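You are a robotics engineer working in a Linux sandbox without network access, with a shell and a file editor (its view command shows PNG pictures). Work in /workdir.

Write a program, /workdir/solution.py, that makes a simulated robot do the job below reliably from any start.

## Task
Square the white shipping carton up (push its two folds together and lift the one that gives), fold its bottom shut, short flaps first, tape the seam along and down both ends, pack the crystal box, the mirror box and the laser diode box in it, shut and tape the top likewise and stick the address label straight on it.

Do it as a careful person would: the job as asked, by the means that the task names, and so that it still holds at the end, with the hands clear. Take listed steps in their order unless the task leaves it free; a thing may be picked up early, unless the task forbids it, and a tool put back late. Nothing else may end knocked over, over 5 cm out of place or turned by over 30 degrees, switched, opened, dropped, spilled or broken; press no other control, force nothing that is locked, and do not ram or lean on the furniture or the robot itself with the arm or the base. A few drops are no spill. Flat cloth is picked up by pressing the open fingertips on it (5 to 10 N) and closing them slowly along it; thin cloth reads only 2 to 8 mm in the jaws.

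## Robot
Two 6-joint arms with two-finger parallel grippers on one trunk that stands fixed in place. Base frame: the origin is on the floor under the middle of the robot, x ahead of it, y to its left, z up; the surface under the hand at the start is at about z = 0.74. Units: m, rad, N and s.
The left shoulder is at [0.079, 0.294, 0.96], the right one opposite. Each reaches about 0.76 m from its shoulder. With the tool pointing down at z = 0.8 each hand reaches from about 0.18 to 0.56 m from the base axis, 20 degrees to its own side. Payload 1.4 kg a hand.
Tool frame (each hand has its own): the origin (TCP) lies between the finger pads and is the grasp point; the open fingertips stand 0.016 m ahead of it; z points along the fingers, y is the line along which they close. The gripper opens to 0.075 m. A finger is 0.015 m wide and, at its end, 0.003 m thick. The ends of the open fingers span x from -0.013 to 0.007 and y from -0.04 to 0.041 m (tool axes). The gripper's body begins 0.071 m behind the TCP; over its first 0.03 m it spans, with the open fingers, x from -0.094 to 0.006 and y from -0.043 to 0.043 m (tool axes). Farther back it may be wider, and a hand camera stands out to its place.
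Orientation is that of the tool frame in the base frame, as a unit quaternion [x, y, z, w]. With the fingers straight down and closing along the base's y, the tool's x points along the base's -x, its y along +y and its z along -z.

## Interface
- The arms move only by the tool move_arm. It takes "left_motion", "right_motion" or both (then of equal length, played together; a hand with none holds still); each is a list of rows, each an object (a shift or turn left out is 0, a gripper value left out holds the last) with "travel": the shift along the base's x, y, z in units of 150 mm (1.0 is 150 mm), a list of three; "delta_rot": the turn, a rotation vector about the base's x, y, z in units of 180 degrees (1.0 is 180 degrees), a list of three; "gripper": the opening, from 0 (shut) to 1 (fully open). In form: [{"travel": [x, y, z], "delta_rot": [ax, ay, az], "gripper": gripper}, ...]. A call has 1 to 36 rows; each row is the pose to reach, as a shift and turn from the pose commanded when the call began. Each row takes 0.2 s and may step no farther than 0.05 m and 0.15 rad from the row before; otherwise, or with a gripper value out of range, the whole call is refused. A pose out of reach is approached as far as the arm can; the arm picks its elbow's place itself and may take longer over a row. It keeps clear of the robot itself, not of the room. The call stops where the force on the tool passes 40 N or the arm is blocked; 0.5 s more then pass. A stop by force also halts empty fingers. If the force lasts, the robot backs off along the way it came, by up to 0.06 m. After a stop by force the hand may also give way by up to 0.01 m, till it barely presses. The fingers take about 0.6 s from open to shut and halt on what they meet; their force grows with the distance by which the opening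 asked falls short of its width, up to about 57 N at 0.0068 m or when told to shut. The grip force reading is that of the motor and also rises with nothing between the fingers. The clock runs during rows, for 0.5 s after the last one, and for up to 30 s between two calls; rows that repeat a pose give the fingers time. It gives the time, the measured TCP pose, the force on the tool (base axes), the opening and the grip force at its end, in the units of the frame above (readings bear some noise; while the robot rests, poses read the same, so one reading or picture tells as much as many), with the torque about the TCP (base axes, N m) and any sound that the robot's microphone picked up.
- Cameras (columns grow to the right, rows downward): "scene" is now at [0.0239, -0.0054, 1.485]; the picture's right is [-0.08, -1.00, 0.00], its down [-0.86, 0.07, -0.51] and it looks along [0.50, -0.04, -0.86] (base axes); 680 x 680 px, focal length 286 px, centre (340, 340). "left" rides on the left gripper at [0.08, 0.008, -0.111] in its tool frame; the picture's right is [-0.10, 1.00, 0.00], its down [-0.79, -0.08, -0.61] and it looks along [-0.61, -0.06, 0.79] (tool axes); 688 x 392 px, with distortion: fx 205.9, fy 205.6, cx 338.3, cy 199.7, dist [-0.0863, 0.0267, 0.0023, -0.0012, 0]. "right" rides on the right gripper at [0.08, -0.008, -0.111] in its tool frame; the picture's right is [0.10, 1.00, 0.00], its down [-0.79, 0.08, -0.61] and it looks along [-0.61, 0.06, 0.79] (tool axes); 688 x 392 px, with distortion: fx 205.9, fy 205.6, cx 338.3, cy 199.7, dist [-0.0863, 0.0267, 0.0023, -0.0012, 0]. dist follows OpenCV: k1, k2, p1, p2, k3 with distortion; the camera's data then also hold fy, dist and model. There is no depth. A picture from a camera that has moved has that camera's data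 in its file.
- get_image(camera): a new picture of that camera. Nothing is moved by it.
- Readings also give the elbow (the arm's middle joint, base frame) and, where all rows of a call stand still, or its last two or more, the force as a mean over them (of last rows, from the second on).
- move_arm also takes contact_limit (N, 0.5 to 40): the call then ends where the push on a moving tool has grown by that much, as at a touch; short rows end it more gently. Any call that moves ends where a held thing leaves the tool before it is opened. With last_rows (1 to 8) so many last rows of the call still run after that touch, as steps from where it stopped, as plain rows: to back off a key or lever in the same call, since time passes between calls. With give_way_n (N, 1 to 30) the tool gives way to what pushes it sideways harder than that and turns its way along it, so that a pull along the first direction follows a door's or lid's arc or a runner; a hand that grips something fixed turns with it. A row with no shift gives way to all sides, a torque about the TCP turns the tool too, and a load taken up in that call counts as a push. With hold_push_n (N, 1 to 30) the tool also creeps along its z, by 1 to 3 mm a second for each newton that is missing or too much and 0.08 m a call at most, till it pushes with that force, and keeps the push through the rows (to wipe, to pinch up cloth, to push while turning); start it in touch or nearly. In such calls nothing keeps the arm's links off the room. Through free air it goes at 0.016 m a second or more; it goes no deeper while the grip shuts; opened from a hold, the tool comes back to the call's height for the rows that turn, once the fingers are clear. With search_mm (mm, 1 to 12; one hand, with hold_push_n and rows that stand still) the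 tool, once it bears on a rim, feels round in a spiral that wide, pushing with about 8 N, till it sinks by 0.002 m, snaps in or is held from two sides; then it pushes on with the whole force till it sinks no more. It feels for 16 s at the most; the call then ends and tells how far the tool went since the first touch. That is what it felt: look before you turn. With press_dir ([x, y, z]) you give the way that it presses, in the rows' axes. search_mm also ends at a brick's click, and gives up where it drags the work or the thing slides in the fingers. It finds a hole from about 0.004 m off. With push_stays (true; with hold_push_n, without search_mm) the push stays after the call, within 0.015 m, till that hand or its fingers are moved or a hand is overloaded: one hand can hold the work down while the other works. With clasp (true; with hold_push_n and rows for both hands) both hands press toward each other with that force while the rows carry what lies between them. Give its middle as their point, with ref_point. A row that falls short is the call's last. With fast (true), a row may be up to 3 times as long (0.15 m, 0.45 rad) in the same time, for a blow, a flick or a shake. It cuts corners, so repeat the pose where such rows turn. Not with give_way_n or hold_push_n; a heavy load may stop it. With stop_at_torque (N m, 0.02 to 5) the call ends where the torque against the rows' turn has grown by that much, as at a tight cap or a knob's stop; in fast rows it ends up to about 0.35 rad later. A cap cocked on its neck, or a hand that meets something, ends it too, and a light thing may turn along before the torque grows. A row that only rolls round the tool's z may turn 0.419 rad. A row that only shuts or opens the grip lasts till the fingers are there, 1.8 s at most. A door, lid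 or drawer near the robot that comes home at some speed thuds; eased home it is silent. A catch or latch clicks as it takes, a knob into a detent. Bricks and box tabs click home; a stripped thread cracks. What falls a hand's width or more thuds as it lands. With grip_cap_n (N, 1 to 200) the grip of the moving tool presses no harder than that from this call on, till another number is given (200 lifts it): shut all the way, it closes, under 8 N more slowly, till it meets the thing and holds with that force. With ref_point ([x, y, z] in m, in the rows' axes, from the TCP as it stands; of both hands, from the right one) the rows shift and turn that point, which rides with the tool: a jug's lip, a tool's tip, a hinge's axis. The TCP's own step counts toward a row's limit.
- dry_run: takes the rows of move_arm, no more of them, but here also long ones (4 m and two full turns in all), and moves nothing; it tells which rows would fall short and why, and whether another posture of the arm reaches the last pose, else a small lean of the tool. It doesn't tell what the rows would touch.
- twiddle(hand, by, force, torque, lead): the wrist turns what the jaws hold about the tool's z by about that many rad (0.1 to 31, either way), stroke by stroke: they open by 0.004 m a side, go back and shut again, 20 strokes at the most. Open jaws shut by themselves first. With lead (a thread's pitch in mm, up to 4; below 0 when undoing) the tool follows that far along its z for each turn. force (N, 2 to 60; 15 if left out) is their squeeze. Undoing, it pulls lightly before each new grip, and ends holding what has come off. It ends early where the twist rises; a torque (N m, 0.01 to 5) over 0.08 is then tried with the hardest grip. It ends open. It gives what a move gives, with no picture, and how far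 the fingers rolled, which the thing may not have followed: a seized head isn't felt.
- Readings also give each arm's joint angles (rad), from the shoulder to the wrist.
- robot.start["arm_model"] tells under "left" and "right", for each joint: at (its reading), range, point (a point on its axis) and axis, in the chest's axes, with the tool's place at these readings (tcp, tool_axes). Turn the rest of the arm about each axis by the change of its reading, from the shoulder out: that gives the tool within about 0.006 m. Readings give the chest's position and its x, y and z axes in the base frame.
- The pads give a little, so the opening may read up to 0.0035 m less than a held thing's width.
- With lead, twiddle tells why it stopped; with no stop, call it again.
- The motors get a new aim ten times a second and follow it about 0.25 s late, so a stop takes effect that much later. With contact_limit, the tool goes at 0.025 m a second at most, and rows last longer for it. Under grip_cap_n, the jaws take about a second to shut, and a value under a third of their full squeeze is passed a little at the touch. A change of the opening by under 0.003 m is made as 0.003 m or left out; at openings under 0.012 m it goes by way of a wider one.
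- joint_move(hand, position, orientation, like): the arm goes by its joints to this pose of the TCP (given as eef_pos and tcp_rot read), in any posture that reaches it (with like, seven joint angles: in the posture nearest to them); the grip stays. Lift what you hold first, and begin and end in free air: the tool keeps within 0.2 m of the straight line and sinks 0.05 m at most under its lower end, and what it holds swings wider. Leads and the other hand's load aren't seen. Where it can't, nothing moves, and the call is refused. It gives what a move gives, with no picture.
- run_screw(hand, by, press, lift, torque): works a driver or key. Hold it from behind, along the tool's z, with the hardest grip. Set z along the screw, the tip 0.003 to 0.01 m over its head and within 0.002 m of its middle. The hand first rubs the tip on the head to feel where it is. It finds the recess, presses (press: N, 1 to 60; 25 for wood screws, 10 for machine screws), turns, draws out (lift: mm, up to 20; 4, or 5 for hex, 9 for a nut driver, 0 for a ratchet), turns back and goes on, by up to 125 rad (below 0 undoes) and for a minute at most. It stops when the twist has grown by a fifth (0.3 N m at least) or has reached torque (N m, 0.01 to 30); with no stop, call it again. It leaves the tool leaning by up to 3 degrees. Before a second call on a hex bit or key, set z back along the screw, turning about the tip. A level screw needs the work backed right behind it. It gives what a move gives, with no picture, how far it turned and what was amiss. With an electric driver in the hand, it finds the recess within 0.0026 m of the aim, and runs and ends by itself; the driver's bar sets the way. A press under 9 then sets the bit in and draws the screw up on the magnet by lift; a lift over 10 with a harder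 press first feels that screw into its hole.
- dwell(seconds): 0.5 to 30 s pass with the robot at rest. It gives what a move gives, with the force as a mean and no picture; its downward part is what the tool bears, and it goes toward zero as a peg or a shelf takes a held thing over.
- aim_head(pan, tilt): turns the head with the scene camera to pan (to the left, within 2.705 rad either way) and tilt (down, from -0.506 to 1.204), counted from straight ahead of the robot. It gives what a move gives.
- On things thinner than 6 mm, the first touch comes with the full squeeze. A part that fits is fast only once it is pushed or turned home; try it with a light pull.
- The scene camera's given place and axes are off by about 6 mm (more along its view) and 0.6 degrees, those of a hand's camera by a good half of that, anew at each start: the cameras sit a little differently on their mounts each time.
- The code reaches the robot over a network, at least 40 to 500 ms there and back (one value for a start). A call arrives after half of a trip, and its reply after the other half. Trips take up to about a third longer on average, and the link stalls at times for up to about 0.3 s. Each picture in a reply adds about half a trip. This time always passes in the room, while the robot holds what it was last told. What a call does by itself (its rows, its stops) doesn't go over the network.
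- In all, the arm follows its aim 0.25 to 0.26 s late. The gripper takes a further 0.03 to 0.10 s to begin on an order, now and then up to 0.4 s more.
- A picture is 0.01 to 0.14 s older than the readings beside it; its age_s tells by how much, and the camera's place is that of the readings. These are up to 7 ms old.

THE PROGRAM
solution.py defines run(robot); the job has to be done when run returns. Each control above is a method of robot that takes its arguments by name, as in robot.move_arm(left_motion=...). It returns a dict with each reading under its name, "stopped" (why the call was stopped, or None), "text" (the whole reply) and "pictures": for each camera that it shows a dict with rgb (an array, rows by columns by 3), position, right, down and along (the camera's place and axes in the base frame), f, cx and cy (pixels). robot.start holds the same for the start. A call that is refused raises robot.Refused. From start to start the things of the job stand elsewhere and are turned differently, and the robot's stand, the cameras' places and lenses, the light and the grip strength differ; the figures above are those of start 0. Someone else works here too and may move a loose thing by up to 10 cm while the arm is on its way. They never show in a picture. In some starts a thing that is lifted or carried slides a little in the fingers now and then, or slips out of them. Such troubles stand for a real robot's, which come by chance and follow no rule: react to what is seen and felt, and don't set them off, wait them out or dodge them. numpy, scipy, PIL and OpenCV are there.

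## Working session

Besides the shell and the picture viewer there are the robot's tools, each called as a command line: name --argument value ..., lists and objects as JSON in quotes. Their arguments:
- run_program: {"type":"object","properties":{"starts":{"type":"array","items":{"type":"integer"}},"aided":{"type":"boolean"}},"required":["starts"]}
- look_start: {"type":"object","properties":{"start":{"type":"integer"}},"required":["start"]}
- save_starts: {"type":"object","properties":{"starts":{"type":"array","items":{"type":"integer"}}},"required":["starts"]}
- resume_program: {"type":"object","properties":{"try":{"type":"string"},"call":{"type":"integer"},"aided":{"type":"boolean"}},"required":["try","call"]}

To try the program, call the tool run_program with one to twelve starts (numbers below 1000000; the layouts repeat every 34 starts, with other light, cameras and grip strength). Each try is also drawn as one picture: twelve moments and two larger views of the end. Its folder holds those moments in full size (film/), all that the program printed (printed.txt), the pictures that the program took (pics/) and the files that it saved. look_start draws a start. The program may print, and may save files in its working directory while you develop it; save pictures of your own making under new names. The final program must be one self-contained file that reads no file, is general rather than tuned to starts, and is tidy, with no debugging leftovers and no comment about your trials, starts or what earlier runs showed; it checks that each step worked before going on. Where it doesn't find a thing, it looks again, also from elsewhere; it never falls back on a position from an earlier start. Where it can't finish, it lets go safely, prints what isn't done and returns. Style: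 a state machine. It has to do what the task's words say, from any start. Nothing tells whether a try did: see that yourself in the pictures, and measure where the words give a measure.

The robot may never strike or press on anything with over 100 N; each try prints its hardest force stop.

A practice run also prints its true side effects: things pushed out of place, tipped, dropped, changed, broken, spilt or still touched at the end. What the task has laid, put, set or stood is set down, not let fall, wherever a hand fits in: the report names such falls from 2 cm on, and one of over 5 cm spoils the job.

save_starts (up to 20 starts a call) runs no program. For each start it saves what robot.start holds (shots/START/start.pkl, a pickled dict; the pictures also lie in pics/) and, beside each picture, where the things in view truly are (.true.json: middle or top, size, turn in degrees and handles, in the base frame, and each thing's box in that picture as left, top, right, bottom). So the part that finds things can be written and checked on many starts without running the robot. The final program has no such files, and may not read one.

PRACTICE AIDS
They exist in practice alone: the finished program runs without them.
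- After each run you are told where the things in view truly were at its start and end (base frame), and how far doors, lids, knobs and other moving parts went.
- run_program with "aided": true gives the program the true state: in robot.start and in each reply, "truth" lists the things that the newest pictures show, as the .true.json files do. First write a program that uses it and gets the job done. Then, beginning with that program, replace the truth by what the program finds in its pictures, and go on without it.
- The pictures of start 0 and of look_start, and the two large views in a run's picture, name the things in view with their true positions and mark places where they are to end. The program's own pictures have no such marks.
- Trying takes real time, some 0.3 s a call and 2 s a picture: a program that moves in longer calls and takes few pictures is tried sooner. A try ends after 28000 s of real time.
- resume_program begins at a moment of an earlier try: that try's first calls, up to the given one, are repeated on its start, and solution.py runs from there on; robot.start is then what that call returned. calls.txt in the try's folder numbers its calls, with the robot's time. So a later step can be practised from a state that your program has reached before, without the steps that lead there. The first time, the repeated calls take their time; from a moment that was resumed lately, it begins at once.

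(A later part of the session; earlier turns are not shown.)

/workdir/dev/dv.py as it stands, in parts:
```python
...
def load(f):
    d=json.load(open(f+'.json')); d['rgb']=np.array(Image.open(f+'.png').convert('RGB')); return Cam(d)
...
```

run_program --starts '[243,249,250,251,252,253]' --aided false

```text
start 243: the program ran to its end; ended at 1219 s after 600 calls; force stops 0; side effects: pk diode was dropped, not set down; laser diode box was let fall 7 cm into its place; picture: runs/188_start243/film.png
truly, at the start (base frame, m): white shipping carton middle [0.41, -0.045, 0.742], turned -90.0 degrees; crystal box middle [0.313, 0.121, 0.757], turned 116.0 degrees; white shipping carton inside top [0.365, -0.045, 0.818], turned -90.0 degrees; mirror box middle [0.416, 0.134, 0.757], turned -150.0 degrees; laser diode box middle [0.382, 0.327, 0.755], turned 46.0 degrees; address label middle [0.505, 0.17, 0.815], turned -90.0 degrees; white shipping carton front bottom flap middle [0.321, -0.045, 0.742], turned to 0.0 degrees (shut 90.0, open 0.0); white shipping carton left bottom flap middle [0.325, -0.01, 0.748], turned to 0.0 degrees (shut 90.0, open 0.0); white shipping carton back bottom flap middle [0.321, -0.195, 0.751], turned to 0.0 degrees (shut 90.0, open 0.0); white shipping carton left wall middle [0.41, -0.01, 0.748], turned to 2.0 degrees (shut 90.0, open 0.0); label feeder middle [0.531, 0.17, 0.777], turned -90.0 degrees; white shipping carton back wall middle [0.41, -0.195, 0.751], turned to 178.0 degrees (shut 90.0, open 0.0); white shipping carton left top flap middle [0.495, -0.01, 0.748], turned to 0.0 degrees (shut 90.0, open 0.0); white shipping carton front top flap middle [0.499, -0.045, 0.742], turned to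 0.0 degrees (shut 90.0, open 0.0); white shipping carton back top flap middle [0.499, -0.195, 0.751], turned to 0.0 degrees (shut 90.0, open 0.0); red tape gun middle [0.404, -0.436, 0.769], turned 10.0 degrees
truly, at the end (base frame, m): white shipping carton middle [0.315, -0.078, 0.792], turned 91.0 degrees; crystal box middle [0.433, -0.051, 0.764], turned -7.0 degrees; mirror box middle [0.384, -0.137, 0.765], turned 1.0 degrees; laser diode box middle [0.448, 0.271, 0.772], turned -28.0 degrees; address label middle [0.505, 0.17, 0.815], turned -90.0 degrees; red tape gun middle [0.386, -0.563, 0.769], turned -110.0 degrees; white shipping carton right top flap middle [0.39, 0.036, 0.877], turned to -0.0 degrees (shut 90.0, open 0.0); white shipping carton left top flap middle [0.394, -0.188, 0.877], turned to -0.7 degrees (shut 90.0, open 0.0); white shipping carton right wall middle [0.391, 0.036, 0.792], turned to 89.4 degrees (shut 90.0, open 0.0); label feeder middle [0.531, 0.17, 0.777], turned -90.0 degrees; white shipping carton left wall middle [0.394, -0.188, 0.792], turned to 89.4 degrees (shut 90.0, open 0.0); white shipping carton front top flap middle [0.314, -0.078, 0.881], turned to -1.3 degrees (shut 90.0, open 0.0); white shipping carton right bottom flap middle [0.391, -0.002, 0.746], turned to 89.8 degrees (shut 90.0, open 0.0)
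truly, parts that move: white shipping carton front bottom flap turns from 90 (shut) to 0 (open) degrees: 0 at the start, -10.3 to 90.3 on the way, 90 at the end; white shipping carton left bottom flap turns from 90 (shut) to 0 (open) degrees: 0 at the start, -0.6 to 96.2 on the way, 89.8 at the end; white shipping carton back bottom flap turns from 90 (shut) to 0 (open) degrees: 0 at the start, -21.3 to 90.3 on the way, 90.1 at the end; white shipping carton left wall turns from 90 (shut) to 0 (open) degrees: 2 at the start, 2 to 135 on the way, 89.4 at the end; white shipping carton back wall turns from 90 (shut) to 0 (open) degrees: 178 at the start, 45 to 178 on the way, 90.6 at the end; white shipping carton left top flap turns from 90 (shut) to 0 (open) degrees: 0 at the start, -0.7 to 0 on the way, -0.7 at the end; white shipping carton front top flap turns from 90 (shut) to 0 (open) degrees: 0 at the start, -7 to 3.3 on the way, -1.3 at the end; white shipping carton back top flap turns from 90 (shut) to 0 (open) degrees: 0 at the start, -18.9 to 11.5 on the way, -1.3 at the end
pack: the arm was stopped (stopped in row 5 (left hand): the held thing left the tool; the commanded pose is now the measured one)
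pack: the laser diode box is no longer where it was
pack: the laser diode box is no longer where it was
pack: the laser diode box is no longer where it was
pack: the laser diode box is no longer where it was
pack: the laser diode box is no longer where it was
pack: the laser diode box is no longer where it was
pack: the laser diode box is no longer where it was
pack: the laser diode box is no longer where it was
pack: the laser diode box is no longer where it was
pack: the laser diode box is no longer where it was
Not done: pack (top) and all that follows it.

start 249: the program ran to its end; ended at 1540 s after 686 calls; force stops 0; side effects: none; picture: runs/188_start249/film.png
truly, at the start (base frame, m): white shipping carton middle [0.451, -0.097, 0.742], turned -61.0 degrees; crystal box middle [0.369, 0.245, 0.757], turned -42.0 degrees; white shipping carton inside top [0.412, -0.119, 0.818], turned -61.0 degrees; mirror box middle [0.528, 0.126, 0.757], turned 144.0 degrees; laser diode box middle [0.399, 0.083, 0.755], turned -15.0 degrees; address label middle [0.652, 0.147, 0.815], turned -120.0 degrees; white shipping carton left bottom flap middle [0.359, -0.107, 0.748], turned to 0.0 degrees (shut 90.0, open 0.0); white shipping carton front bottom flap middle [0.373, -0.14, 0.742], turned to 0.0 degrees (shut 90.0, open 0.0); white shipping carton left wall middle [0.434, -0.067, 0.748], turned to 2.0 degrees (shut 90.0, open 0.0); white shipping carton back bottom flap middle [0.445, -0.272, 0.751], turned to 0.0 degrees (shut 90.0, open 0.0); white shipping carton left top flap middle [0.508, -0.026, 0.748], turned to 0.0 degrees (shut 90.0, open 0.0); white shipping carton front top flap middle [0.529, -0.055, 0.742], turned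 to 0.0 degrees (shut 90.0, open 0.0); white shipping carton back wall middle [0.523, -0.229, 0.751], turned to 178.0 degrees (shut 90.0, open 0.0); white shipping carton back top flap middle [0.601, -0.186, 0.751], turned to 0.0 degrees (shut 90.0, open 0.0); red tape gun middle [0.496, -0.46, 0.769], turned 24.0 degrees; label feeder middle [0.675, 0.134, 0.777], turned -120.0 degrees
truly, at the end (base frame, m): white shipping carton middle [0.514, -0.146, 0.792], turned -96.0 degrees; address label middle [0.462, -0.141, 0.845], turned 173.0 degrees; white shipping carton right wall middle [0.425, -0.249, 0.792], turned to 89.7 degrees (shut 90.0, open 0.0); red tape gun middle [0.493, -0.464, 0.769], turned 23.0 degrees; white shipping carton right top flap middle [0.429, -0.211, 0.839], turned to 89.8 degrees (shut 90.0, open 0.0); white shipping carton back top flap middle [0.399, -0.134, 0.843], turned to 90.1 degrees (shut 90.0, open 0.0); white shipping carton back wall middle [0.361, -0.13, 0.792], turned to 90.3 degrees (shut 90.0, open 0.0); white shipping carton left wall middle [0.449, -0.027, 0.792], turned to 89.7 degrees (shut 90.0, open 0.0)
truly, parts that move: white shipping carton left bottom flap turns from 90 (shut) to 0 (open) degrees: 0 at the start, -0.6 to 95.4 on the way, 89.7 at the end; white shipping carton front bottom flap turns from 90 (shut) to 0 (open) degrees: 0 at the start, -1 to 90.3 on the way, 90 at the end; white shipping carton left wall turns from 90 (shut) to 0 (open) degrees: 2 at the start, 2 to 135 on the way, 89.7 at the end; white shipping carton back bottom flap turns from 90 (shut) to 0 (open) degrees: 0 at the start, -20.6 to 90.3 on the way, 90 at the end; white shipping carton left top flap turns from 90 (shut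) to 0 (open) degrees: 0 at the start, -0.3 to 100.8 on the way, 89.8 at the end; white shipping carton front top flap turns from 90 (shut) to 0 (open) degrees: 0 at the start, -12 to 90.3 on the way, 90.1 at the end; white shipping carton back wall turns from 90 (shut) to 0 (open) degrees: 178 at the start, 45 to 178 on the way, 90.3 at the end; white shipping carton back top flap turns from 90 (shut) to 0 (open) degrees: 0 at the start, -20.3 to 90.3 on the way, 90.1 at the end
tape: the arm was stopped (stopped in row 1 (right hand): the held thing left the tool; the commanded pose is now the measured one)
The job is done.

start 250: the program ran to its end; ended at 1316 s after 684 calls; force stops 0; side effects: none; picture: runs/188_start250/film.png
truly, at the start (base frame, m): crystal box middle [0.443, 0.257, 0.757], turned 11.0 degrees; white shipping carton inside top [0.375, -0.092, 0.818], turned -104.0 degrees; mirror box middle [0.35, 0.082, 0.757], turned -89.0 degrees; laser diode box middle [0.439, 0.132, 0.755], turned 172.0 degrees; address label middle [0.581, 0.14, 0.815], turned -72.0 degrees; white shipping carton front bottom flap middle [0.332, -0.081, 0.742], turned to 0.0 degrees (shut 90.0, open 0.0); white shipping carton left bottom flap middle [0.344, -0.048, 0.748], turned to 0.0 degrees (shut 90.0, open 0.0); white shipping carton left wall middle [0.426, -0.068, 0.748], turned to 2.0 degrees (shut 90.0, open 0.0); white shipping carton back bottom flap middle [0.296, -0.227, 0.751], turned to 0.0 degrees (shut 90.0, open 0.0); white shipping carton back wall middle [0.383, -0.248, 0.751], turned to 178.0 degrees (shut 90.0, open 0.0); white shipping carton left top flap middle [0.509, -0.088, 0.748], turned to 0.0 degrees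 (shut 90.0, open 0.0); white shipping carton front top flap middle [0.504, -0.123, 0.742], turned to 0.0 degrees (shut 90.0, open 0.0); white shipping carton back top flap middle [0.469, -0.269, 0.751], turned to 0.0 degrees (shut 90.0, open 0.0); label feeder middle [0.605, 0.148, 0.777], turned -72.0 degrees
truly, at the end (base frame, m): white shipping carton middle [0.518, -0.143, 0.792], turned -96.0 degrees; address label middle [0.469, -0.137, 0.845], turned 175.0 degrees; red tape gun middle [0.463, -0.485, 0.769], turned 23.0 degrees; white shipping carton right wall middle [0.43, -0.247, 0.792], turned to 89.8 degrees (shut 90.0, open 0.0); white shipping carton right top flap middle [0.434, -0.209, 0.839], turned to 89.8 degrees (shut 90.0, open 0.0); white shipping carton back top flap middle [0.403, -0.131, 0.843], turned to 90.1 degrees (shut 90.0, open 0.0); white shipping carton back wall middle [0.365, -0.127, 0.792], turned to 90.2 degrees (shut 90.0, open 0.0); white shipping carton left wall middle [0.454, -0.024, 0.792], turned to 89.8 degrees (shut 90.0, open 0.0)
truly, parts that move: white shipping carton front bottom flap turns from 90 (shut) to 0 (open) degrees: 0 at the start, -9.4 to 90.3 on the way, 90 at the end; white shipping carton left bottom flap turns from 90 (shut) to 0 (open) degrees: 0 at the start, -0.2 to 94 on the way, 89.7 at the end; white shipping carton left wall turns from 90 (shut) to 0 (open) degrees: 2 at the start, 2 to 135 on the way, 89.8 at the end; white shipping carton back bottom flap turns from 90 (shut) to 0 (open) degrees: 0 at the start, -21 to 90.3 on the way, 90 at the end; white shipping carton back wall turns from 90 (shut) to 0 (open) degrees: 178 at the start, 45 to 178 on the way, 90.2 at the end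; white shipping carton left top flap turns from 90 (shut) to 0 (open) degrees: 0 at the start, 0 to 98.3 on the way, 89.8 at the end; white shipping carton front top flap turns from 90 (shut) to 0 (open) degrees: 0 at the start, -10.4 to 90.3 on the way, 90.1 at the end; white shipping carton back top flap turns from 90 (shut) to 0 (open) degrees: 0 at the start, -20.1 to 90.3 on the way, 90.1 at the end
The job is done.

start 251: the program ran to its end; ended at 1459 s after 657 calls; force stops 0; side effects: none; picture: runs/188_start251/film.png
truly, at the start (base frame, m): white shipping carton middle [0.502, -0.091, 0.742], turned -76.0 degrees; crystal box middle [0.395, 0.212, 0.757], turned -114.0 degrees; white shipping carton inside top [0.458, -0.101, 0.818], turned -76.0 degrees; mirror box middle [0.485, 0.128, 0.757], turned 23.0 degrees; laser diode box middle [0.336, 0.063, 0.755], turned -13.0 degrees; address label middle [0.593, 0.132, 0.815], turned -111.0 degrees; white shipping carton left bottom flap middle [0.411, -0.076, 0.748], turned to 0.0 degrees (shut 90.0, open 0.0); white shipping carton front bottom flap middle [0.415, -0.111, 0.742], turned to 0.0 degrees (shut 90.0, open 0.0); white shipping carton back bottom flap middle [0.45, -0.257, 0.751], turned to 0.0 degrees (shut 90.0, open 0.0); white shipping carton left wall middle [0.494, -0.056, 0.748], turned to 2.0 degrees (shut 90.0, open 0.0); white shipping carton back wall middle [0.537, -0.236, 0.751], turned to 178.0 degrees (shut 90.0, open 0.0); white shipping carton left top flap middle [0.576, -0.037, 0.748], turned to 0.0 degrees (shut 90.0, open 0.0); white shipping carton front top flap middle [0.588, -0.07, 0.742], turned to 0.0 degrees (shut 90.0, open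 0.0); label feeder middle [0.617, 0.123, 0.777], turned -111.0 degrees; white shipping carton back top flap middle [0.623, -0.216, 0.751], turned to 0.0 degrees (shut 90.0, open 0.0)
truly, at the end (base frame, m): white shipping carton middle [0.516, -0.143, 0.792], turned -94.0 degrees; address label middle [0.465, -0.144, 0.845], turned 175.0 degrees; white shipping carton right wall middle [0.431, -0.249, 0.792], turned to 89.9 degrees (shut 90.0, open 0.0); white shipping carton right top flap middle [0.434, -0.211, 0.839], turned to 89.8 degrees (shut 90.0, open 0.0); red tape gun middle [0.522, -0.499, 0.769], turned -6.0 degrees; white shipping carton back top flap middle [0.401, -0.135, 0.843], turned to 90.1 degrees (shut 90.0, open 0.0); white shipping carton back wall middle [0.363, -0.132, 0.792], turned to 90.1 degrees (shut 90.0, open 0.0); white shipping carton left wall middle [0.448, -0.026, 0.792], turned to 89.9 degrees (shut 90.0, open 0.0)
truly, parts that move: white shipping carton left bottom flap turns from 90 (shut) to 0 (open) degrees: 0 at the start, -0.6 to 96.7 on the way, 89.7 at the end; white shipping carton front bottom flap turns from 90 (shut) to 0 (open) degrees: 0 at the start, -1.5 to 90.3 on the way, 90 at the end; white shipping carton back bottom flap turns from 90 (shut) to 0 (open) degrees: 0 at the start, -20.5 to 90.3 on the way, 90 at the end; white shipping carton left wall turns from 90 (shut) to 0 (open) degrees: 2 at the start, 2 to 135 on the way, 89.9 at the end; white shipping carton back wall turns from 90 (shut) to 0 (open) degrees: 178 at the start, 45 to 178 on the way, 90.1 at the end; white shipping carton left top flap turns from 90 (shut) to 0 (open) degrees: 0 at the start, 0 to 99.7 on the way, 89.8 at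 the end; white shipping carton front top flap turns from 90 (shut) to 0 (open) degrees: 0 at the start, -11.7 to 90.3 on the way, 90.1 at the end; white shipping carton back top flap turns from 90 (shut) to 0 (open) degrees: 0 at the start, -20.7 to 90.3 on the way, 90.1 at the end
The job is done.

start 252: the program ran to its end; ended at 383 s after 336 calls; force stops 0; side effects: none; picture: runs/188_start252/film.png
truly, at the start (base frame, m): white shipping carton middle [0.347, -0.098, 0.742], turned -78.0 degrees; crystal box middle [0.295, 0.219, 0.757], turned 78.0 degrees; white shipping carton inside top [0.303, -0.107, 0.818], turned -78.0 degrees; mirror box middle [0.384, 0.075, 0.757], turned -153.0 degrees; laser diode box middle [0.225, 0.036, 0.755], turned -24.0 degrees; address label middle [0.535, 0.155, 0.815], turned -97.0 degrees; white shipping carton left bottom flap middle [0.256, -0.08, 0.748], turned to 0.0 degrees (shut 90.0, open 0.0); white shipping carton front bottom flap middle [0.26, -0.115, 0.742], turned to 0.0 degrees (shut 90.0, open 0.0); label feeder middle [0.561, 0.152, 0.777], turned -97.0 degrees; white shipping carton left wall middle [0.34, -0.063, 0.748], turned to 2.0 degrees (shut 90.0, open 0.0); white shipping carton left top flap middle [0.423, -0.046, 0.748], turned to 0.0 degrees (shut 90.0, open 0.0); white shipping carton back bottom flap middle [0.29, -0.262, 0.751], turned to 0.0 degrees (shut 90.0, open 0.0); white shipping carton front top flap middle [0.434, -0.08, 0.742], turned to 0.0 degrees (shut 90.0, open 0.0); white shipping carton back wall middle [0.377, -0.245, 0.751], turned to 178.0 degrees (shut 90.0, open 0.0); white shipping carton back top flap middle [0.464, -0.227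, 0.751], turned to 0.0 degrees (shut 90.0, open 0.0)
truly, at the end (base frame, m): white shipping carton middle [0.347, -0.098, 0.742], turned -78.0 degrees; crystal box middle [0.295, 0.219, 0.757], turned 78.0 degrees; white shipping carton inside top [0.303, -0.107, 0.818], turned -78.0 degrees; mirror box middle [0.393, 0.322, 0.757], turned -176.0 degrees; laser diode box middle [0.2, 0.039, 0.755], turned -14.0 degrees; address label middle [0.535, 0.155, 0.815], turned -97.0 degrees; red tape gun middle [0.418, -0.451, 0.769], turned 5.0 degrees; white shipping carton back bottom flap middle [0.29, -0.262, 0.751], turned to 0.0 degrees (shut 90.0, open 0.0); white shipping carton back wall middle [0.377, -0.245, 0.751], turned to 178.0 degrees (shut 90.0, open 0.0); label feeder middle [0.561, 0.152, 0.777], turned -97.0 degrees; white shipping carton back top flap middle [0.464, -0.227, 0.751], turned to 0.0 degrees (shut 90.0, open 0.0)
truly, parts that move: white shipping carton left bottom flap turns from 90 (shut) to 0 (open) degrees: 0 at the start, 0 to 0 on the way, 0 at the end; white shipping carton front bottom flap turns from 90 (shut) to 0 (open) degrees: 0 at the start, 0 to 0 on the way, 0 at the end; white shipping carton left wall turns from 90 (shut) to 0 (open) degrees: 2 at the start, 2 to 2 on the way, 2 at the end; white shipping carton left top flap turns from 90 (shut) to 0 (open) degrees: 0 at the start, 0 to 0 on the way, 0 at the end; white shipping carton back bottom flap turns from 90 (shut) to 0 (open) degrees: 0 at the start, 0 to 0 on the way, 0 at the end; white shipping carton front top flap turns from 90 (shut) to 0 (open) degrees: 0 at the start, 0 to 0 on the way, 0 at the end; white shipping carton back wall turns from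 90 (shut) to 0 (open) degrees: 178 at the start, 178 to 178 on the way, 178 at the end; white shipping carton back top flap turns from 90 (shut) to 0 (open) degrees: 0 at the start, 0 to 0 on the way, 0 at the end
make_room: the laser diode box is no longer where it was
make_room: the laser diode box is not in the fingers
make_room: the laser diode box is not in the fingers
make_room: something is in the way to the laser diode box
make_room: something is in the way to the laser diode box
make_room: something is in the way to the laser diode box
make_room: something is in the way to the laser diode box
ease_off: a pose is out of reach
make_room: something is in the way to the laser diode box
make_room: something is in the way to the laser diode box
make_room: something is in the way to the laser diode box
ease_off: a pose is out of reach
home: a pose is out of reach
make_room: a pose is out of reach
Not done: make_room (bottom) and all that follows it.

start 253: the program ran to its end; ended at 1341 s after 698 calls; force stops 0; side effects: none; picture: runs/188_start253/film.png
truly, at the start (base frame, m): white shipping carton middle [0.314, -0.025, 0.742], turned -68.0 degrees; crystal box middle [0.375, 0.176, 0.757], turned -33.0 degrees; white shipping carton inside top [0.272, -0.042, 0.818], turned -68.0 degrees; mirror box middle [0.252, 0.403, 0.757], turned 21.0 degrees; laser diode box middle [0.23, 0.186, 0.755], turned 171.0 degrees; address label middle [0.412, 0.32, 0.815], turned -95.0 degrees; white shipping carton left wall middle [0.301, 0.008, 0.748], turned to 2.0 degrees (shut 90.0, open 0.0); white shipping carton left bottom flap middle [0.222, -0.024, 0.748], turned to 0.0 degrees (shut 90.0, open 0.0); white shipping carton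 front bottom flap middle [0.231, -0.058, 0.742], turned to 0.0 degrees (shut 90.0, open 0.0); white shipping carton left top flap middle [0.379, 0.039, 0.748], turned to 0.0 degrees (shut 90.0, open 0.0); white shipping carton front top flap middle [0.396, 0.008, 0.742], turned to 0.0 degrees (shut 90.0, open 0.0); label feeder middle [0.437, 0.318, 0.777], turned -95.0 degrees; white shipping carton back wall middle [0.369, -0.164, 0.751], turned to 178.0 degrees (shut 90.0, open 0.0); white shipping carton back bottom flap middle [0.287, -0.197, 0.751], turned to 0.0 degrees (shut 90.0, open 0.0); white shipping carton back top flap middle [0.452, -0.131, 0.751], turned to 0.0 degrees (shut 90.0, open 0.0); red tape gun middle [0.342, -0.363, 0.769], turned -10.0 degrees
truly, at the end (base frame, m): white shipping carton middle [0.512, -0.146, 0.792], turned -96.0 degrees; address label middle [0.463, -0.139, 0.845], turned 174.0 degrees; label feeder middle [0.437, 0.318, 0.777], turned -95.0 degrees; red tape gun middle [0.336, -0.364, 0.769], turned -11.0 degrees; white shipping carton right wall middle [0.423, -0.249, 0.792], turned to 89.6 degrees (shut 90.0, open 0.0); white shipping carton right top flap middle [0.427, -0.211, 0.839], turned to 89.8 degrees (shut 90.0, open 0.0); white shipping carton back top flap middle [0.397, -0.134, 0.843], turned to 90.1 degrees (shut 90.0, open 0.0); white shipping carton back wall middle [0.359, -0.13, 0.792], turned to 90.4 degrees (shut 90.0, open 0.0); white shipping carton left wall middle [0.447, -0.027, 0.792], turned to 89.6 degrees (shut 90.0, open 0.0)
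truly, parts that move: white shipping carton left wall turns from 90 (shut) to 0 (open) degrees: 2 at the start, 2 to 135 on the way, 89.6 at the end; white shipping carton left bottom flap turns from 90 (shut) to 0 (open) degrees: 0 at the start, -0.1 to 91.7 on the way, 89.7 at the end; white shipping carton front bottom flap turns from 90 (shut) to 0 (open) degrees: 0 at the start, -1.4 to 90.3 on the way, 90 at the end; white shipping carton left top flap turns from 90 (shut) to 0 (open) degrees: 0 at the start, -0.9 to 98.6 on the way, 89.8 at the end; white shipping carton front top flap turns from 90 (shut) to 0 (open) degrees: 0 at the start, -10.8 to 90.3 on the way, 90.1 at the end; white shipping carton back wall turns from 90 (shut) to 0 (open) degrees: 178 at the start, 45 to 178 on the way, 90.4 at the end; white shipping carton back bottom flap turns from 90 (shut) to 0 (open) degrees: 0 at the start, -20.6 to 90.3 on the way, 90 at the end; white shipping carton back top flap turns from 90 (shut) to 0 (open) degrees: 0 at the start, -20.9 to 90.3 on the way, 90.1 at the end
pack: the mirror box is not in the fingers
pack: a pose is out of reach
The job is done.
```

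```bash
cd /workdir; ls runs/188_start252/pics | tr '\n' ' '; echo; ls runs/188_start243/pics | tail -40 | tr '\n' ' '; cat src/20_arms.py
```

```text
000_left.json 000_left.png 000_right.json 000_right.png 000_scene.json 000_scene.png 003_scene.json 003_scene.png 004_scene.json 004_scene.png 005_scene.json 005_scene.png 006_scene.json 006_scene.png 007_scene.json 007_scene.png 008_scene.json 008_scene.png 009_scene.json 009_scene.png 010_scene.json 010_scene.png 012_left.json 012_left.png 015_left.json 015_left.png 017_left.json 017_left.png 020_left.json 020_left.png 022_left.json 022_left.png 026_right.json 026_right.png 029_right.json 029_right.png 031_right.json 031_right.png 034_right.json 034_right.png 036_right.json 036_right.png 039_scene.json 039_scene.png 040_scene.json 040_scene.png 041_scene.json 041_scene.png 045_left.json 045_left.png 057_scene.json 057_scene.png 058_scene.json 058_scene.png 060_scene.json 060_scene.png 064_left.json 064_left.png 072_scene.json 072_scene.png 075_scene.json 075_scene.png 079_left.json 079_left.png 089_scene.json 089_scene.png 091_scene.json 091_scene.png 095_left.json 095_left.png 105_scene.json 105_scene.png 107_scene.json 107_scene.png 111_left.json 111_left.png 123_scene.json 123_scene.png 136_scene.json 136_scene.png 140_left.json 140_left.png 163_scene.json 163_scene.png 176_scene.json 176_scene.png 180_left.json 180_left.png 200_scene.json 200_scene.png 213_scene.json 213_scene.png 217_left.json 217_left.png 231_scene.json 231_scene.png 244_scene.json 244_scene.png 248_left.json 248_left.png 272_scene.json 272_scene.png 285_scene.json 285_scene.png 289_left.json 289_left.png 311_scene.json 311_scene.png 324_scene.json 324_scene.png 328_left.json 328_left.png 343_scene.json 343_scene.png 356_scene.json 356_scene.png 
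584_scene.json 584_scene.png 585_scene.json 585_scene.png 588_left.json 588_left.png 594_scene.json 594_scene.png 596_left.json 596_left.png 599_scene.json 599_scene.png 600_scene.json 600_scene.png 601_scene.json 601_scene.png 602_scene.json 602_scene.png 605_left.json 605_left.png 611_scene.json 611_scene.png 613_left.json 613_left.png 616_scene.json 616_scene.png 617_scene.json 617_scene.png 618_scene.json 618_scene.png 619_scene.json 619_scene.png 622_left.json 622_left.png 628_scene.json 628_scene.png 630_left.json 630_left.png 633_scene.json 633_scene.png 
def pushing(hand, way, force, local=TIP):
    """The waypoint with the added lead by which a point of the tool exerts a force there."""
    p, R, grip, lead = *way, *(None, None, None, 0.)[len(way):]
    return p, R, grip, lead + sag(hand, p, R, p + R @ local, force)


class Failed(Exception):
    """A step did not work out."""


class Arms:
    """Moves the arms through waypoints (position, orientation, opening, lead); None keeps a value.

    Waypoints are true poses: error holds how far each arm's joints and foot are from their readings.
    The joints are soft, so each arm is aimed beyond its waypoint by a lead, which takes up loads.
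    """

    def __init__(self, robot):
        self.robot, self.last = robot, robot.start
        self.error = {h: np.zeros(9) for h in HANDS}
        self.aim = {h: self.reading(h) for h in HANDS}
        self.goal = dict(self.aim)
        self.lead = {h: np.zeros(6) for h in HANDS}
        self.grip = {h: None for h in HANDS}
        self.failed_grasps = {h: [] for h in HANDS}
        self.carrying = False

    def reading(self, hand):
        return np.array(self.last[hand + '_eef_pos']), Rotation.from_quat(self.last[hand + '_tcp_rot']).as_matrix()

    def pose(self, hand):
        p, R = tool_pose(hand, joints(hand, *self.reading(hand)) + self.error[hand][:6])
        return p + self.error[hand][6:], R

    def angles(self, hand, p, R, *_):
        """What the joints read at a true pose."""
        return joints(hand, p - self.error[hand][6:], R) - self.error[hand][:6]

    def nearest(self, hand, p, R):
        """The joint angles for a pose; out of reach, the orientation gives way before the fingertips' place."""
        q, low, high = self.angles(hand, p, R), LIMITS[:, 0] + .03, LIMITS[:, 1] - .03

        def misses(q):
            place, axes = tool_pose(hand, q + self.error[hand][:6])
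            return np.append(place + self.error[hand][6:] + axes @ TIP - p - R @ TIP, .04 * rotvec(axes @ R.T))

        inside = np.clip(q, low, high)
        if (q == inside).all():
            return q
        return least_squares(misses, inside, bounds=(low - .001, high + .001), max_nfev=12).x

    def margin(self, hand, path):
        """How far the joints stay from their limits (rad) and the hand from the body (dm); negative if they don't."""
        q = np.array([self.angles(hand, *way) for way in path])
        return min((q - LIMITS[:, 0]).min(), (LIMITS[:, 1] - q).min(), 10 * clearance(path, BODY))

    def ease(self, hand, path, solids=()):
        """1 for a path well within reach and clear of the solids, 0 for one barely so; less if it has failed twice."""
        failures = sum(np.linalg.norm(p - path[0][0]) < .025 and np.linalg.norm(rotvec(R @ path[0][1].T)) < .3
                       for p, R, *_ in self.failed_grasps[hand])
        return min(self.margin(hand, path) / .11, clearance(path, solids) / .008, 1.) - failures // 2

    def easiest(self, hand, paths, solids=()):
        """The first of the paths that is easy, or else the one nearest to that."""
        ranked = sorted(paths, key=lambda path: -self.ease(hand, path, solids))
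        if self.margin(hand, ranked[0]) < -.35:
            raise Failed(f'the {hand} hand cannot reach there')
        return next((path for path in ranked[:12] if self._passes_body(hand, path)), ranked[0])

    def _passes_body(self, hand, path):
        """Where a path comes near the robot's body, asks the robot whether there is room to spare."""
        close = [way[0] for way in path if clearance([way], BODY) < .04]
        if not close:
            return True
        ways = sorted((way for way in path if np.linalg.norm(way[0] - close[0]) < .1), key=lambda way: -way[0][2])
        poses = [tool_pose(hand, self.nearest(hand, p - .005 * X - .003 * Z, R)) for p, R, *_ in ways]
        reply = self.robot.dry_run(**{hand + '_motion': [self._row(hand, *pose, OPEN) for pose in poses]})
        return not any('fall short' in key for key in reply)

    def point(self, hand, local):
        p, R = self.pose(hand)
        return p + R @ local

    def miss(self, *hands):
        """How far the hands are, at most, from their last waypoints."""
        return max(np.linalg.norm(self.pose(h)[0] - self.goal[h][0]) for h in hands)

    def gap(self, hand):
        return self.last[hand + '_finger_gap']

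    def push(self, hand, local=(0, 0, 0)):
        """The force that a point of the tool exerts, judged by how far the joints stay behind their aim."""
        p, R = self.pose(hand)
        behind = joints(hand, *self.aim[hand]) - joints(hand, *self.reading(hand))
        per_newton = np.column_stack([sag(hand, p, R, p + R @ local, axis) for axis in (X, Y, Z)])
        weight = np.sqrt(STIFFNESS)
        return np.linalg.lstsq(per_newton * weight[:, None], behind * weight, rcond=None)[0]

    def rest(self, seconds):
        self.last = self.robot.dwell(seconds=seconds)

    def move(self, speed=.035, spin=.12, hold=0, by_joints=False, squeeze=None, **paths):
        """Plays the paths of one or both hands together, waypoint by waypoint. The speeds are per row of 0.2 s."""
        rows = {h: [] for h in paths}
        for i in range(max(map(len, paths.values()))):
            legs = {h: self._leg(h, path[min(i, len(path) - 1)], by_joints) for h, path in paths.items()}
            count = max(self._count(leg, speed, spin) for leg, _ in legs.values())
            for h, (leg, grip) in legs.items():
                rows[h] += [(*leg(k / count), grip) for k in range(1, count + 1)]
        for h in rows:
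            rows[h] += [rows[h][-1]] * hold
        self._send(rows, {} if squeeze is None else {'grip_cap_n': squeeze})

    def _leg(self, hand, way, by_joints):
        """The aim as a function of the progress toward a waypoint, and the opening to ask for on the way."""
        (p0, R0), lead0 = self.goal[hand], self.lead[hand]
        p, R, grip, lead = *way, *(None, None, None, np.zeros(6))[len(way):]
        p, R = p0 if p is None else np.asarray(p, float), R0 if R is None else R
        q0, q1, twist = self.nearest(hand, p0, R0), self.nearest(hand, p, R), rotvec(R @ R0.T)

        def leg(t):
            q = q0 + t * (q1 - q0) if by_joints else self.nearest(hand, p0 + t * (p - p0), turn(t * twist) @ R0)
            return tool_pose(hand, np.clip(q + lead0 + t * (lead - lead0), LIMITS[:, 0] + .015, LIMITS[:, 1] - .015))

        self.goal[hand], self.lead[hand] = (p, R), lead
        self.grip[hand] = self.grip[hand] if grip is None else grip
        return leg, self.grip[hand]

    @staticmethod
    def _count(leg, speed, spin):
        poses = [leg(t) for t in np.linspace(0, 1, 7)]
        return int(1 + sum(max(np.linalg.norm(b[0] - a[0]) / speed, np.linalg.norm(rotvec(b[1] @ a[1].T)) / spin)
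                           for a, b in zip(poses, poses[1:])))

    def _row(self, hand, p, R, grip):
        row = {'travel': ((p - self.aim[hand][0]) / .15).tolist(), 'delta_rot': (rotvec(R @ self.aim[hand][1].T) / np.pi).tolist()}
        return row if grip is None else {**row, 'gripper': grip / OPEN}

    def _next_call(self, rows):
        """The motions for one call, with too long rows split into steps; and the aims and rows done at each step."""
        now, call, progress, done = dict(self.aim), {}, [], 0
        while done < len(rows) and len(progress) < MOST_ROWS:
            steps = [(p - now[h][0], rotvec(R @ now[h][1].T)) for h, p, R, _ in rows[done]]
            parts = int(1 + max(max(np.linalg.norm(s) / .049, np.linalg.norm(t) / .147) for s, t in steps))
            for (h, _, _, grip), (shift, twist) in zip(rows[done], steps):
                now[h] = now[h][0] + shift / parts, turn(twist / parts) @ now[h][1]
                call.setdefault(h + '_motion', []).append(self._row(h, *now[h], grip))
            done += parts == 1
            progress.append((dict(now), done))
        return call, progress

    def _send(self, rows, options):
        """Sends the rows in as many calls as it takes, and goes on after a row that falls a little short."""
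        rows, interrupted = list(zip(*([(h, *row) for row in hand_rows] for h, hand_rows in rows.items()))), 0
        while rows:
            call, progress = self._next_call(rows)
            self.last = self.robot.move_arm(**call, **options)
            stop = self.last['stopped']
            if not stop:
                remarks = str([text for key, text in self.last.items() if 'out of reach' in key])
                short = re.findall(r'row (\d+):.*?short by ([\d.]+) m', remarks)
                self.aim, done = progress[min((int(row) for row, _ in short), default=0) - 1]
                rows = rows[done:]
                if all(float(distance) < .015 for _, distance in short):
                    continue
                self.slacken(*HANDS)
                raise Failed('a pose is out of reach')
            still = tuple((h, *self.aim[h], None) for h in HANDS if h + '_motion' not in call)
            self.aim = {h: self.reading(h) for h in HANDS}
            if 'held thing' not in stop or self.carrying or interrupted == 2:
                self.slacken(*HANDS)
                raise Failed(f'the arm was stopped ({stop})')
            reached = min(range(progress[-1][1] or 1), key=lambda i: sum(np.linalg.norm(p - self.aim[h][0]) for h, p, _, _ in rows[i]))
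            rows, interrupted = [row + still for row in rows[reached:]], interrupted + 1

    def slacken(self, *hands):
        """Takes where the hands are as their waypoints, so that the next move eases off from there."""
        for h in hands:
            self.goal[h] = self.pose(h)
            self.lead[h] = joints(h, *self.aim[h]) - joints(h, *self.reading(h))

    def track(self, most=12., again=0, speed=.015, spin=.08, **paths):
        """Follows the paths against resistance, adding to the lead what each waypoint is missed by.

        No hand is led to push with more than about `most` newtons.
        """
        for i in range(max(map(len, paths.values())) + again):
            lead = {}
            for h in paths:
                lead[h] = self.lead[h]
                if i:
                    lead[h] = lead[h] + .8 * (self.nearest(h, *self.goal[h]) - joints(h, *self.reading(h)))
                    lead[h] = np.clip(lead[h] * min(1., most / max(np.linalg.norm(self.push(h)), 1e-6)), -.3, .3)
            self.move(speed, spin, **{h: [(*path[min(i, len(path) - 1)], None)[:3] + (lead[h],)] for h, path in paths.items()})

    def shift(self, speed=.03, **shifts):
        """Moves hands from where they are by the given shifts, one after the other, and drops their leads."""
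        self.slacken(*shifts)
        paths = {h: [(self.goal[h][0] + s,) for s in np.reshape(shift, (-1, 3))] for h, shift in shifts.items()}
        self.move(speed, **paths)

    def fingers(self, hand, grip, squeeze=None):
        self.move(hold=2, squeeze=squeeze, **{hand: [(None, None, grip, self.lead[hand])]})

    def resync(self, *hands, within=.008):
        """Clears what a stop has left over: in free air the hands are aimed just their leads beyond where they are."""
        for h in hands:
            p, R = tool_pose(h, joints(h, *self.reading(h)) + self.lead[h])
            shift, twist = p - self.aim[h][0], rotvec(R @ self.aim[h][1].T)
            if np.linalg.norm(shift) > within or np.linalg.norm(twist) > 4.5 * within:
                self.aim[h] = p, R
                self.slacken(h)
```

View /workdir/runs/188_start252/film.png

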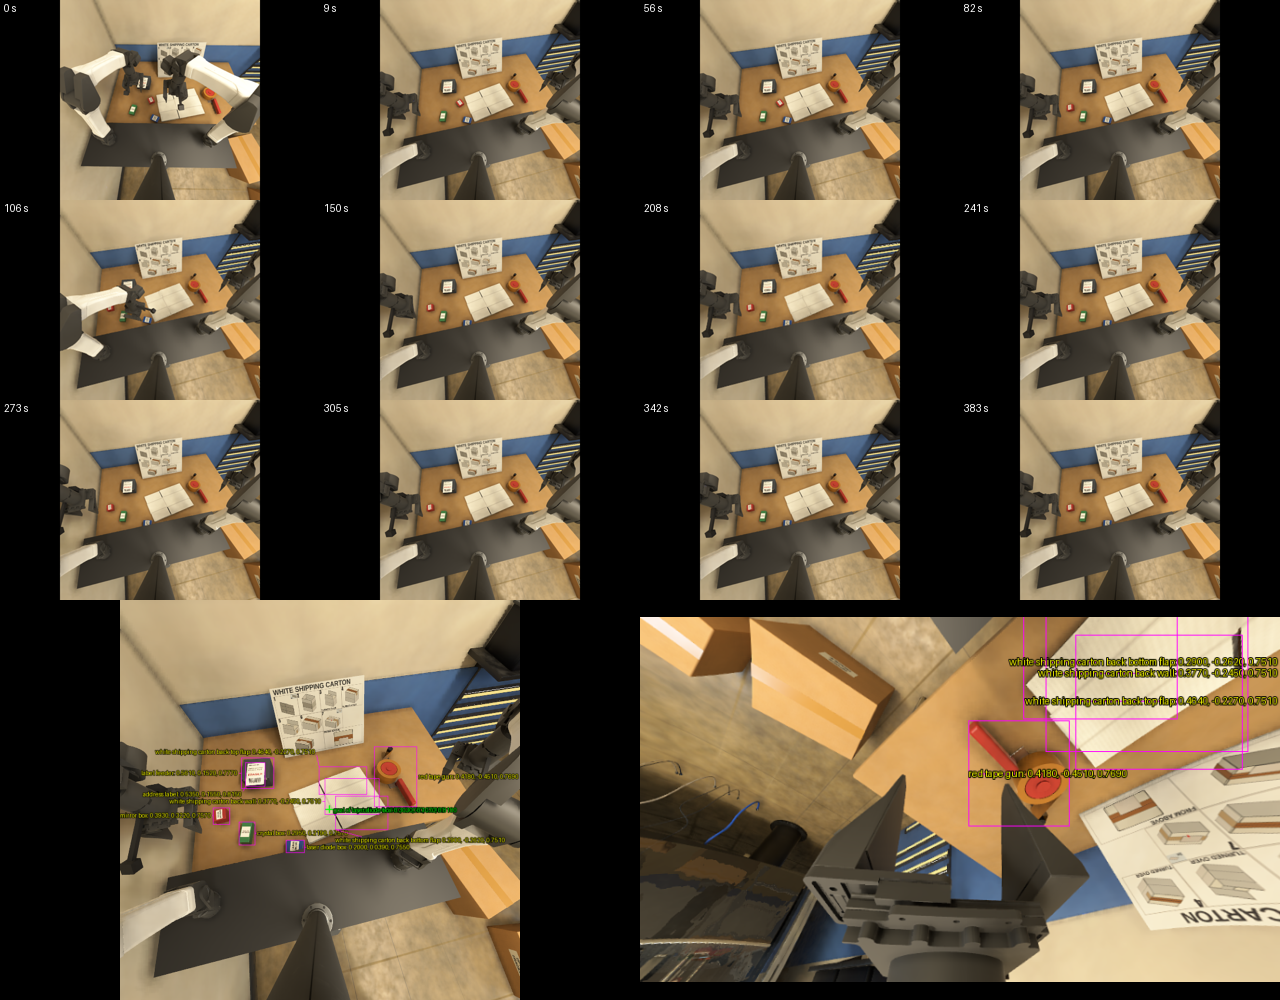

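```bash
cd /workdir; python3 - <<'E'
import cv2,numpy as np,json
from scipy.spatial.transform import Rotation
ims=[]
for n in (64,79,95,111,140,180):
    p=f'runs/188_start252/pics/{n:03d}_left.png'; im=cv2.imread(p); d=json.load(open(p[:-3]+'json'))
    print(n,np.round(d['position'],3),np.round(d['along'],2),np.round(d['right'],2)); cv2.putText(im,str(n),(5,25),0,.8,(0,0,255),2); ims.append(im)
cv2.imwrite('/tmp/t.png',np.vstack([np.hstack(ims[i:i+2]) for i in (0,2,4)]))
E
sed -n 52,110p runs/188_start252/calls.txt | tr '\n' ';'; grep -n "def clearance" -A16 src/*.py; grep -n "^PACKING\|^BOX_DEPTH" -A2 src/*.py; sed -n 158,206p src/64_tape.py
```

```text
64 [0.306 0.149 0.949] [-0.49 -0.68 -0.55] [ 0.84 -0.55 -0.07]
79 [ 0.203 -0.015  0.986] [ 0.24  0.52 -0.82] [-0.82  0.56  0.11]
95 [0.307 0.148 0.945] [-0.53 -0.66 -0.53] [ 0.83 -0.52 -0.19]
111 [0.262 0.176 0.919] [-0.38 -0.84 -0.4 ] [ 0.93 -0.33 -0.17]
140 [0.263 0.175 0.921] [-0.39 -0.83 -0.4 ] [ 0.92 -0.35 -0.17]
180 [0.266 0.144 0.955] [-0.41 -0.65 -0.64] [ 0.9  -0.37 -0.21]
52 89.0 s move_arm;53 89.1 s get_image;54 90.6 s move_arm;55 91.7 s move_arm;56 93.0 s move_arm;57 95.3 s move_arm;58 99.2 s move_arm;59 99.4 s get_image;60 100.1 s dry_run;61 100.3 s dry_run;62 100.5 s get_image;63 105.0 s move_arm;64 106.3 s move_arm;65 106.4 s get_image;66 108.9 s move_arm;67 114.7 s move_arm;68 115.8 s move_arm;69 116.6 s move_arm;70 118.1 s move_arm;71 120.4 s move_arm;72 123.5 s move_arm;73 123.6 s get_image;74 124.6 s dry_run;75 124.8 s get_image;76 130.3 s move_arm;77 131.6 s move_arm;78 131.8 s get_image;79 134.3 s move_arm;80 140.4 s move_arm;81 141.5 s move_arm;82 142.4 s move_arm;83 143.9 s move_arm;84 146.2 s move_arm;85 149.9 s move_arm;86 150.1 s get_image;87 150.7 s dry_run;88 150.8 s get_image;89 155.9 s move_arm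;90 157.0 s move_arm;91 157.8 s move_arm;92 158.1 s get_image;93 159.1 s move_arm;94 160.8 s move_arm;95 161.7 s move_arm;96 162.6 s move_arm;97 163.7 s move_arm;98 165.4 s move_arm;99 166.7 s move_arm;100 169.7 s move_arm;101 173.2 s move_arm;102 173.3 s get_image;103 174.0 s dry_run;104 174.2 s dry_run;105 174.3 s dry_run;106 174.5 s dry_run;107 174.7 s dry_run;108 174.9 s dry_run;109 175.1 s dry_run;110 175.2 s dry_run;src/40_things.py:293:def clearance(path, solids):
src/40_things.py-294-    """How far the open hand stays from solids, each a frame and its corners, at the waypoints of a path."""
src/40_things.py-295-    shape = HAND_SHAPE if solids is BODY else np.r_[HAND_SHAPE, CAMERA_SHAPE]
src/40_things.py-296-    points = np.concatenate([p + shape @ R.T for p, R, *_ in path])
src/40_things.py-297-    return min((np.maximum(corners.min(0) - frame.local(points), frame.local(points) - corners.max(0)).max(1).min()
src/40_things.py-298-                for frame, corners in solids), default=1.)
src/60_job.py:17:BOX_DEPTH, FLOOR = .016, .008
src/60_job.py-18-LABEL_SHIFT = .028
src/60_job.py-19-# The heights and forces of one pat on the label.
--
src/60_job.py:22:PACKING = {'crystal box': (-.023, (.025, 0, 0, 18), (.04, .007, 0, 18)),
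src/60_job.py-23-           'mirror box': (.007, (0, -.03, 14, 4), (-.004, -.059, 28, 0)),
src/60_job.py-24-           'laser diode box': (-.013, (-.005, -.002, 4, 5), (-.018, -.005, 6, 0))}
        self.end, self.strips = 'top', 0
        return self.stand_up

    # ------------------------------------------------------------ packing

    def pack(self):
        """Sets the next box down on the carton's floor."""
        name = next(n for n in PACKING if n in self.boxes)
        arms, (along, halfway, (x, y, pitch, slant)), width = self.arms, PACKING[name], BOXES[name][1][1]
        self.carton_at('packing', 'up', .012)
        ease = self.packing_ease(name, self.find_box(name), self.carton)
        log('    ease', ease)
        if ease < 0:
            self.set_aside(name, ease + .5)
        _, grasp = self.take_box(name, self.box_grasp(name, pitch, [along]))
        arms.move(.025, left=[raised(grasp, .06)])
        self.find_carton('up')
        over_it = in_carton(self.carton, 0, .02, .25, 27, 15)
        way_in = in_carton(self.carton, *halfway[:2], .1, *halfway[2:])
        down = in_carton(self.carton, x, y, FLOOR + self.boxes[name].size[2] - BOX_DEPTH + width / 2 * sin(slant), pitch, slant)
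        beside = in_carton(self.carton, -.04, .22, .245, 27, 15)
        self.way_back['left'].insert(0, beside)
        arms.move(.03, by_joints=True, left=[beside, over_it])
        self.check_hold('left', name, width)
        self.way_back['left'][:0] = [way_in, over_it]
        arms.move(.012, .06, left=[way_in])
        arms.track(3., 0, .008, .05, left=[way_in, raised(down, .04), raised(down, .012)])
        arms.move(.005, hold=1, left=[pushing('left', down, -1.5 * Z)])
        if arms.pose('left')[0][2] - down[0][2] > .045:
            raise Failed(f'the {name} does not go down into the carton')
        self.way_back['left'], arms.carrying = None, False
        arms.move(.005, hold=3, squeeze=200, left=[(down[0] + (arms.pose('left')[0] - down[0]) * Z, down[1], width + .01)])
        arms.move(.012, .06, left=[raised(down, .045), way_in, over_it])
        return self.check_packing

    def check_packing(self):
        """Looks into the carton; the boxes that don't show there are still to be packed."""
        if self.arms.point('left', TIP)[1] > self.carton.p[1] + LONG:
            self.find_carton('up')
        self.arms.move(.03, by_joints=True, hold=1, left=[in_carton(self.carton, -.01, .06, .245, 30, 15), in_carton(self.carton, -.01, -.03, .225, 36, 15)])
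        views = [self.eyes.look('left')]
        self.arms.move(.03, by_joints=True, left=[in_carton(self.carton, -.04, .2, .24, 27, 15)])
        self.home('left')
        views.append(self.eyes.look())
        self.boxes = {name: box for name, box in self.boxes.items()
                      if not any(shows_inside(view, self.carton, name) for view in views)}
        return self.pack if self.boxes else self.fold_short_flaps

    # ------------------------------------------------------------ finishing
```

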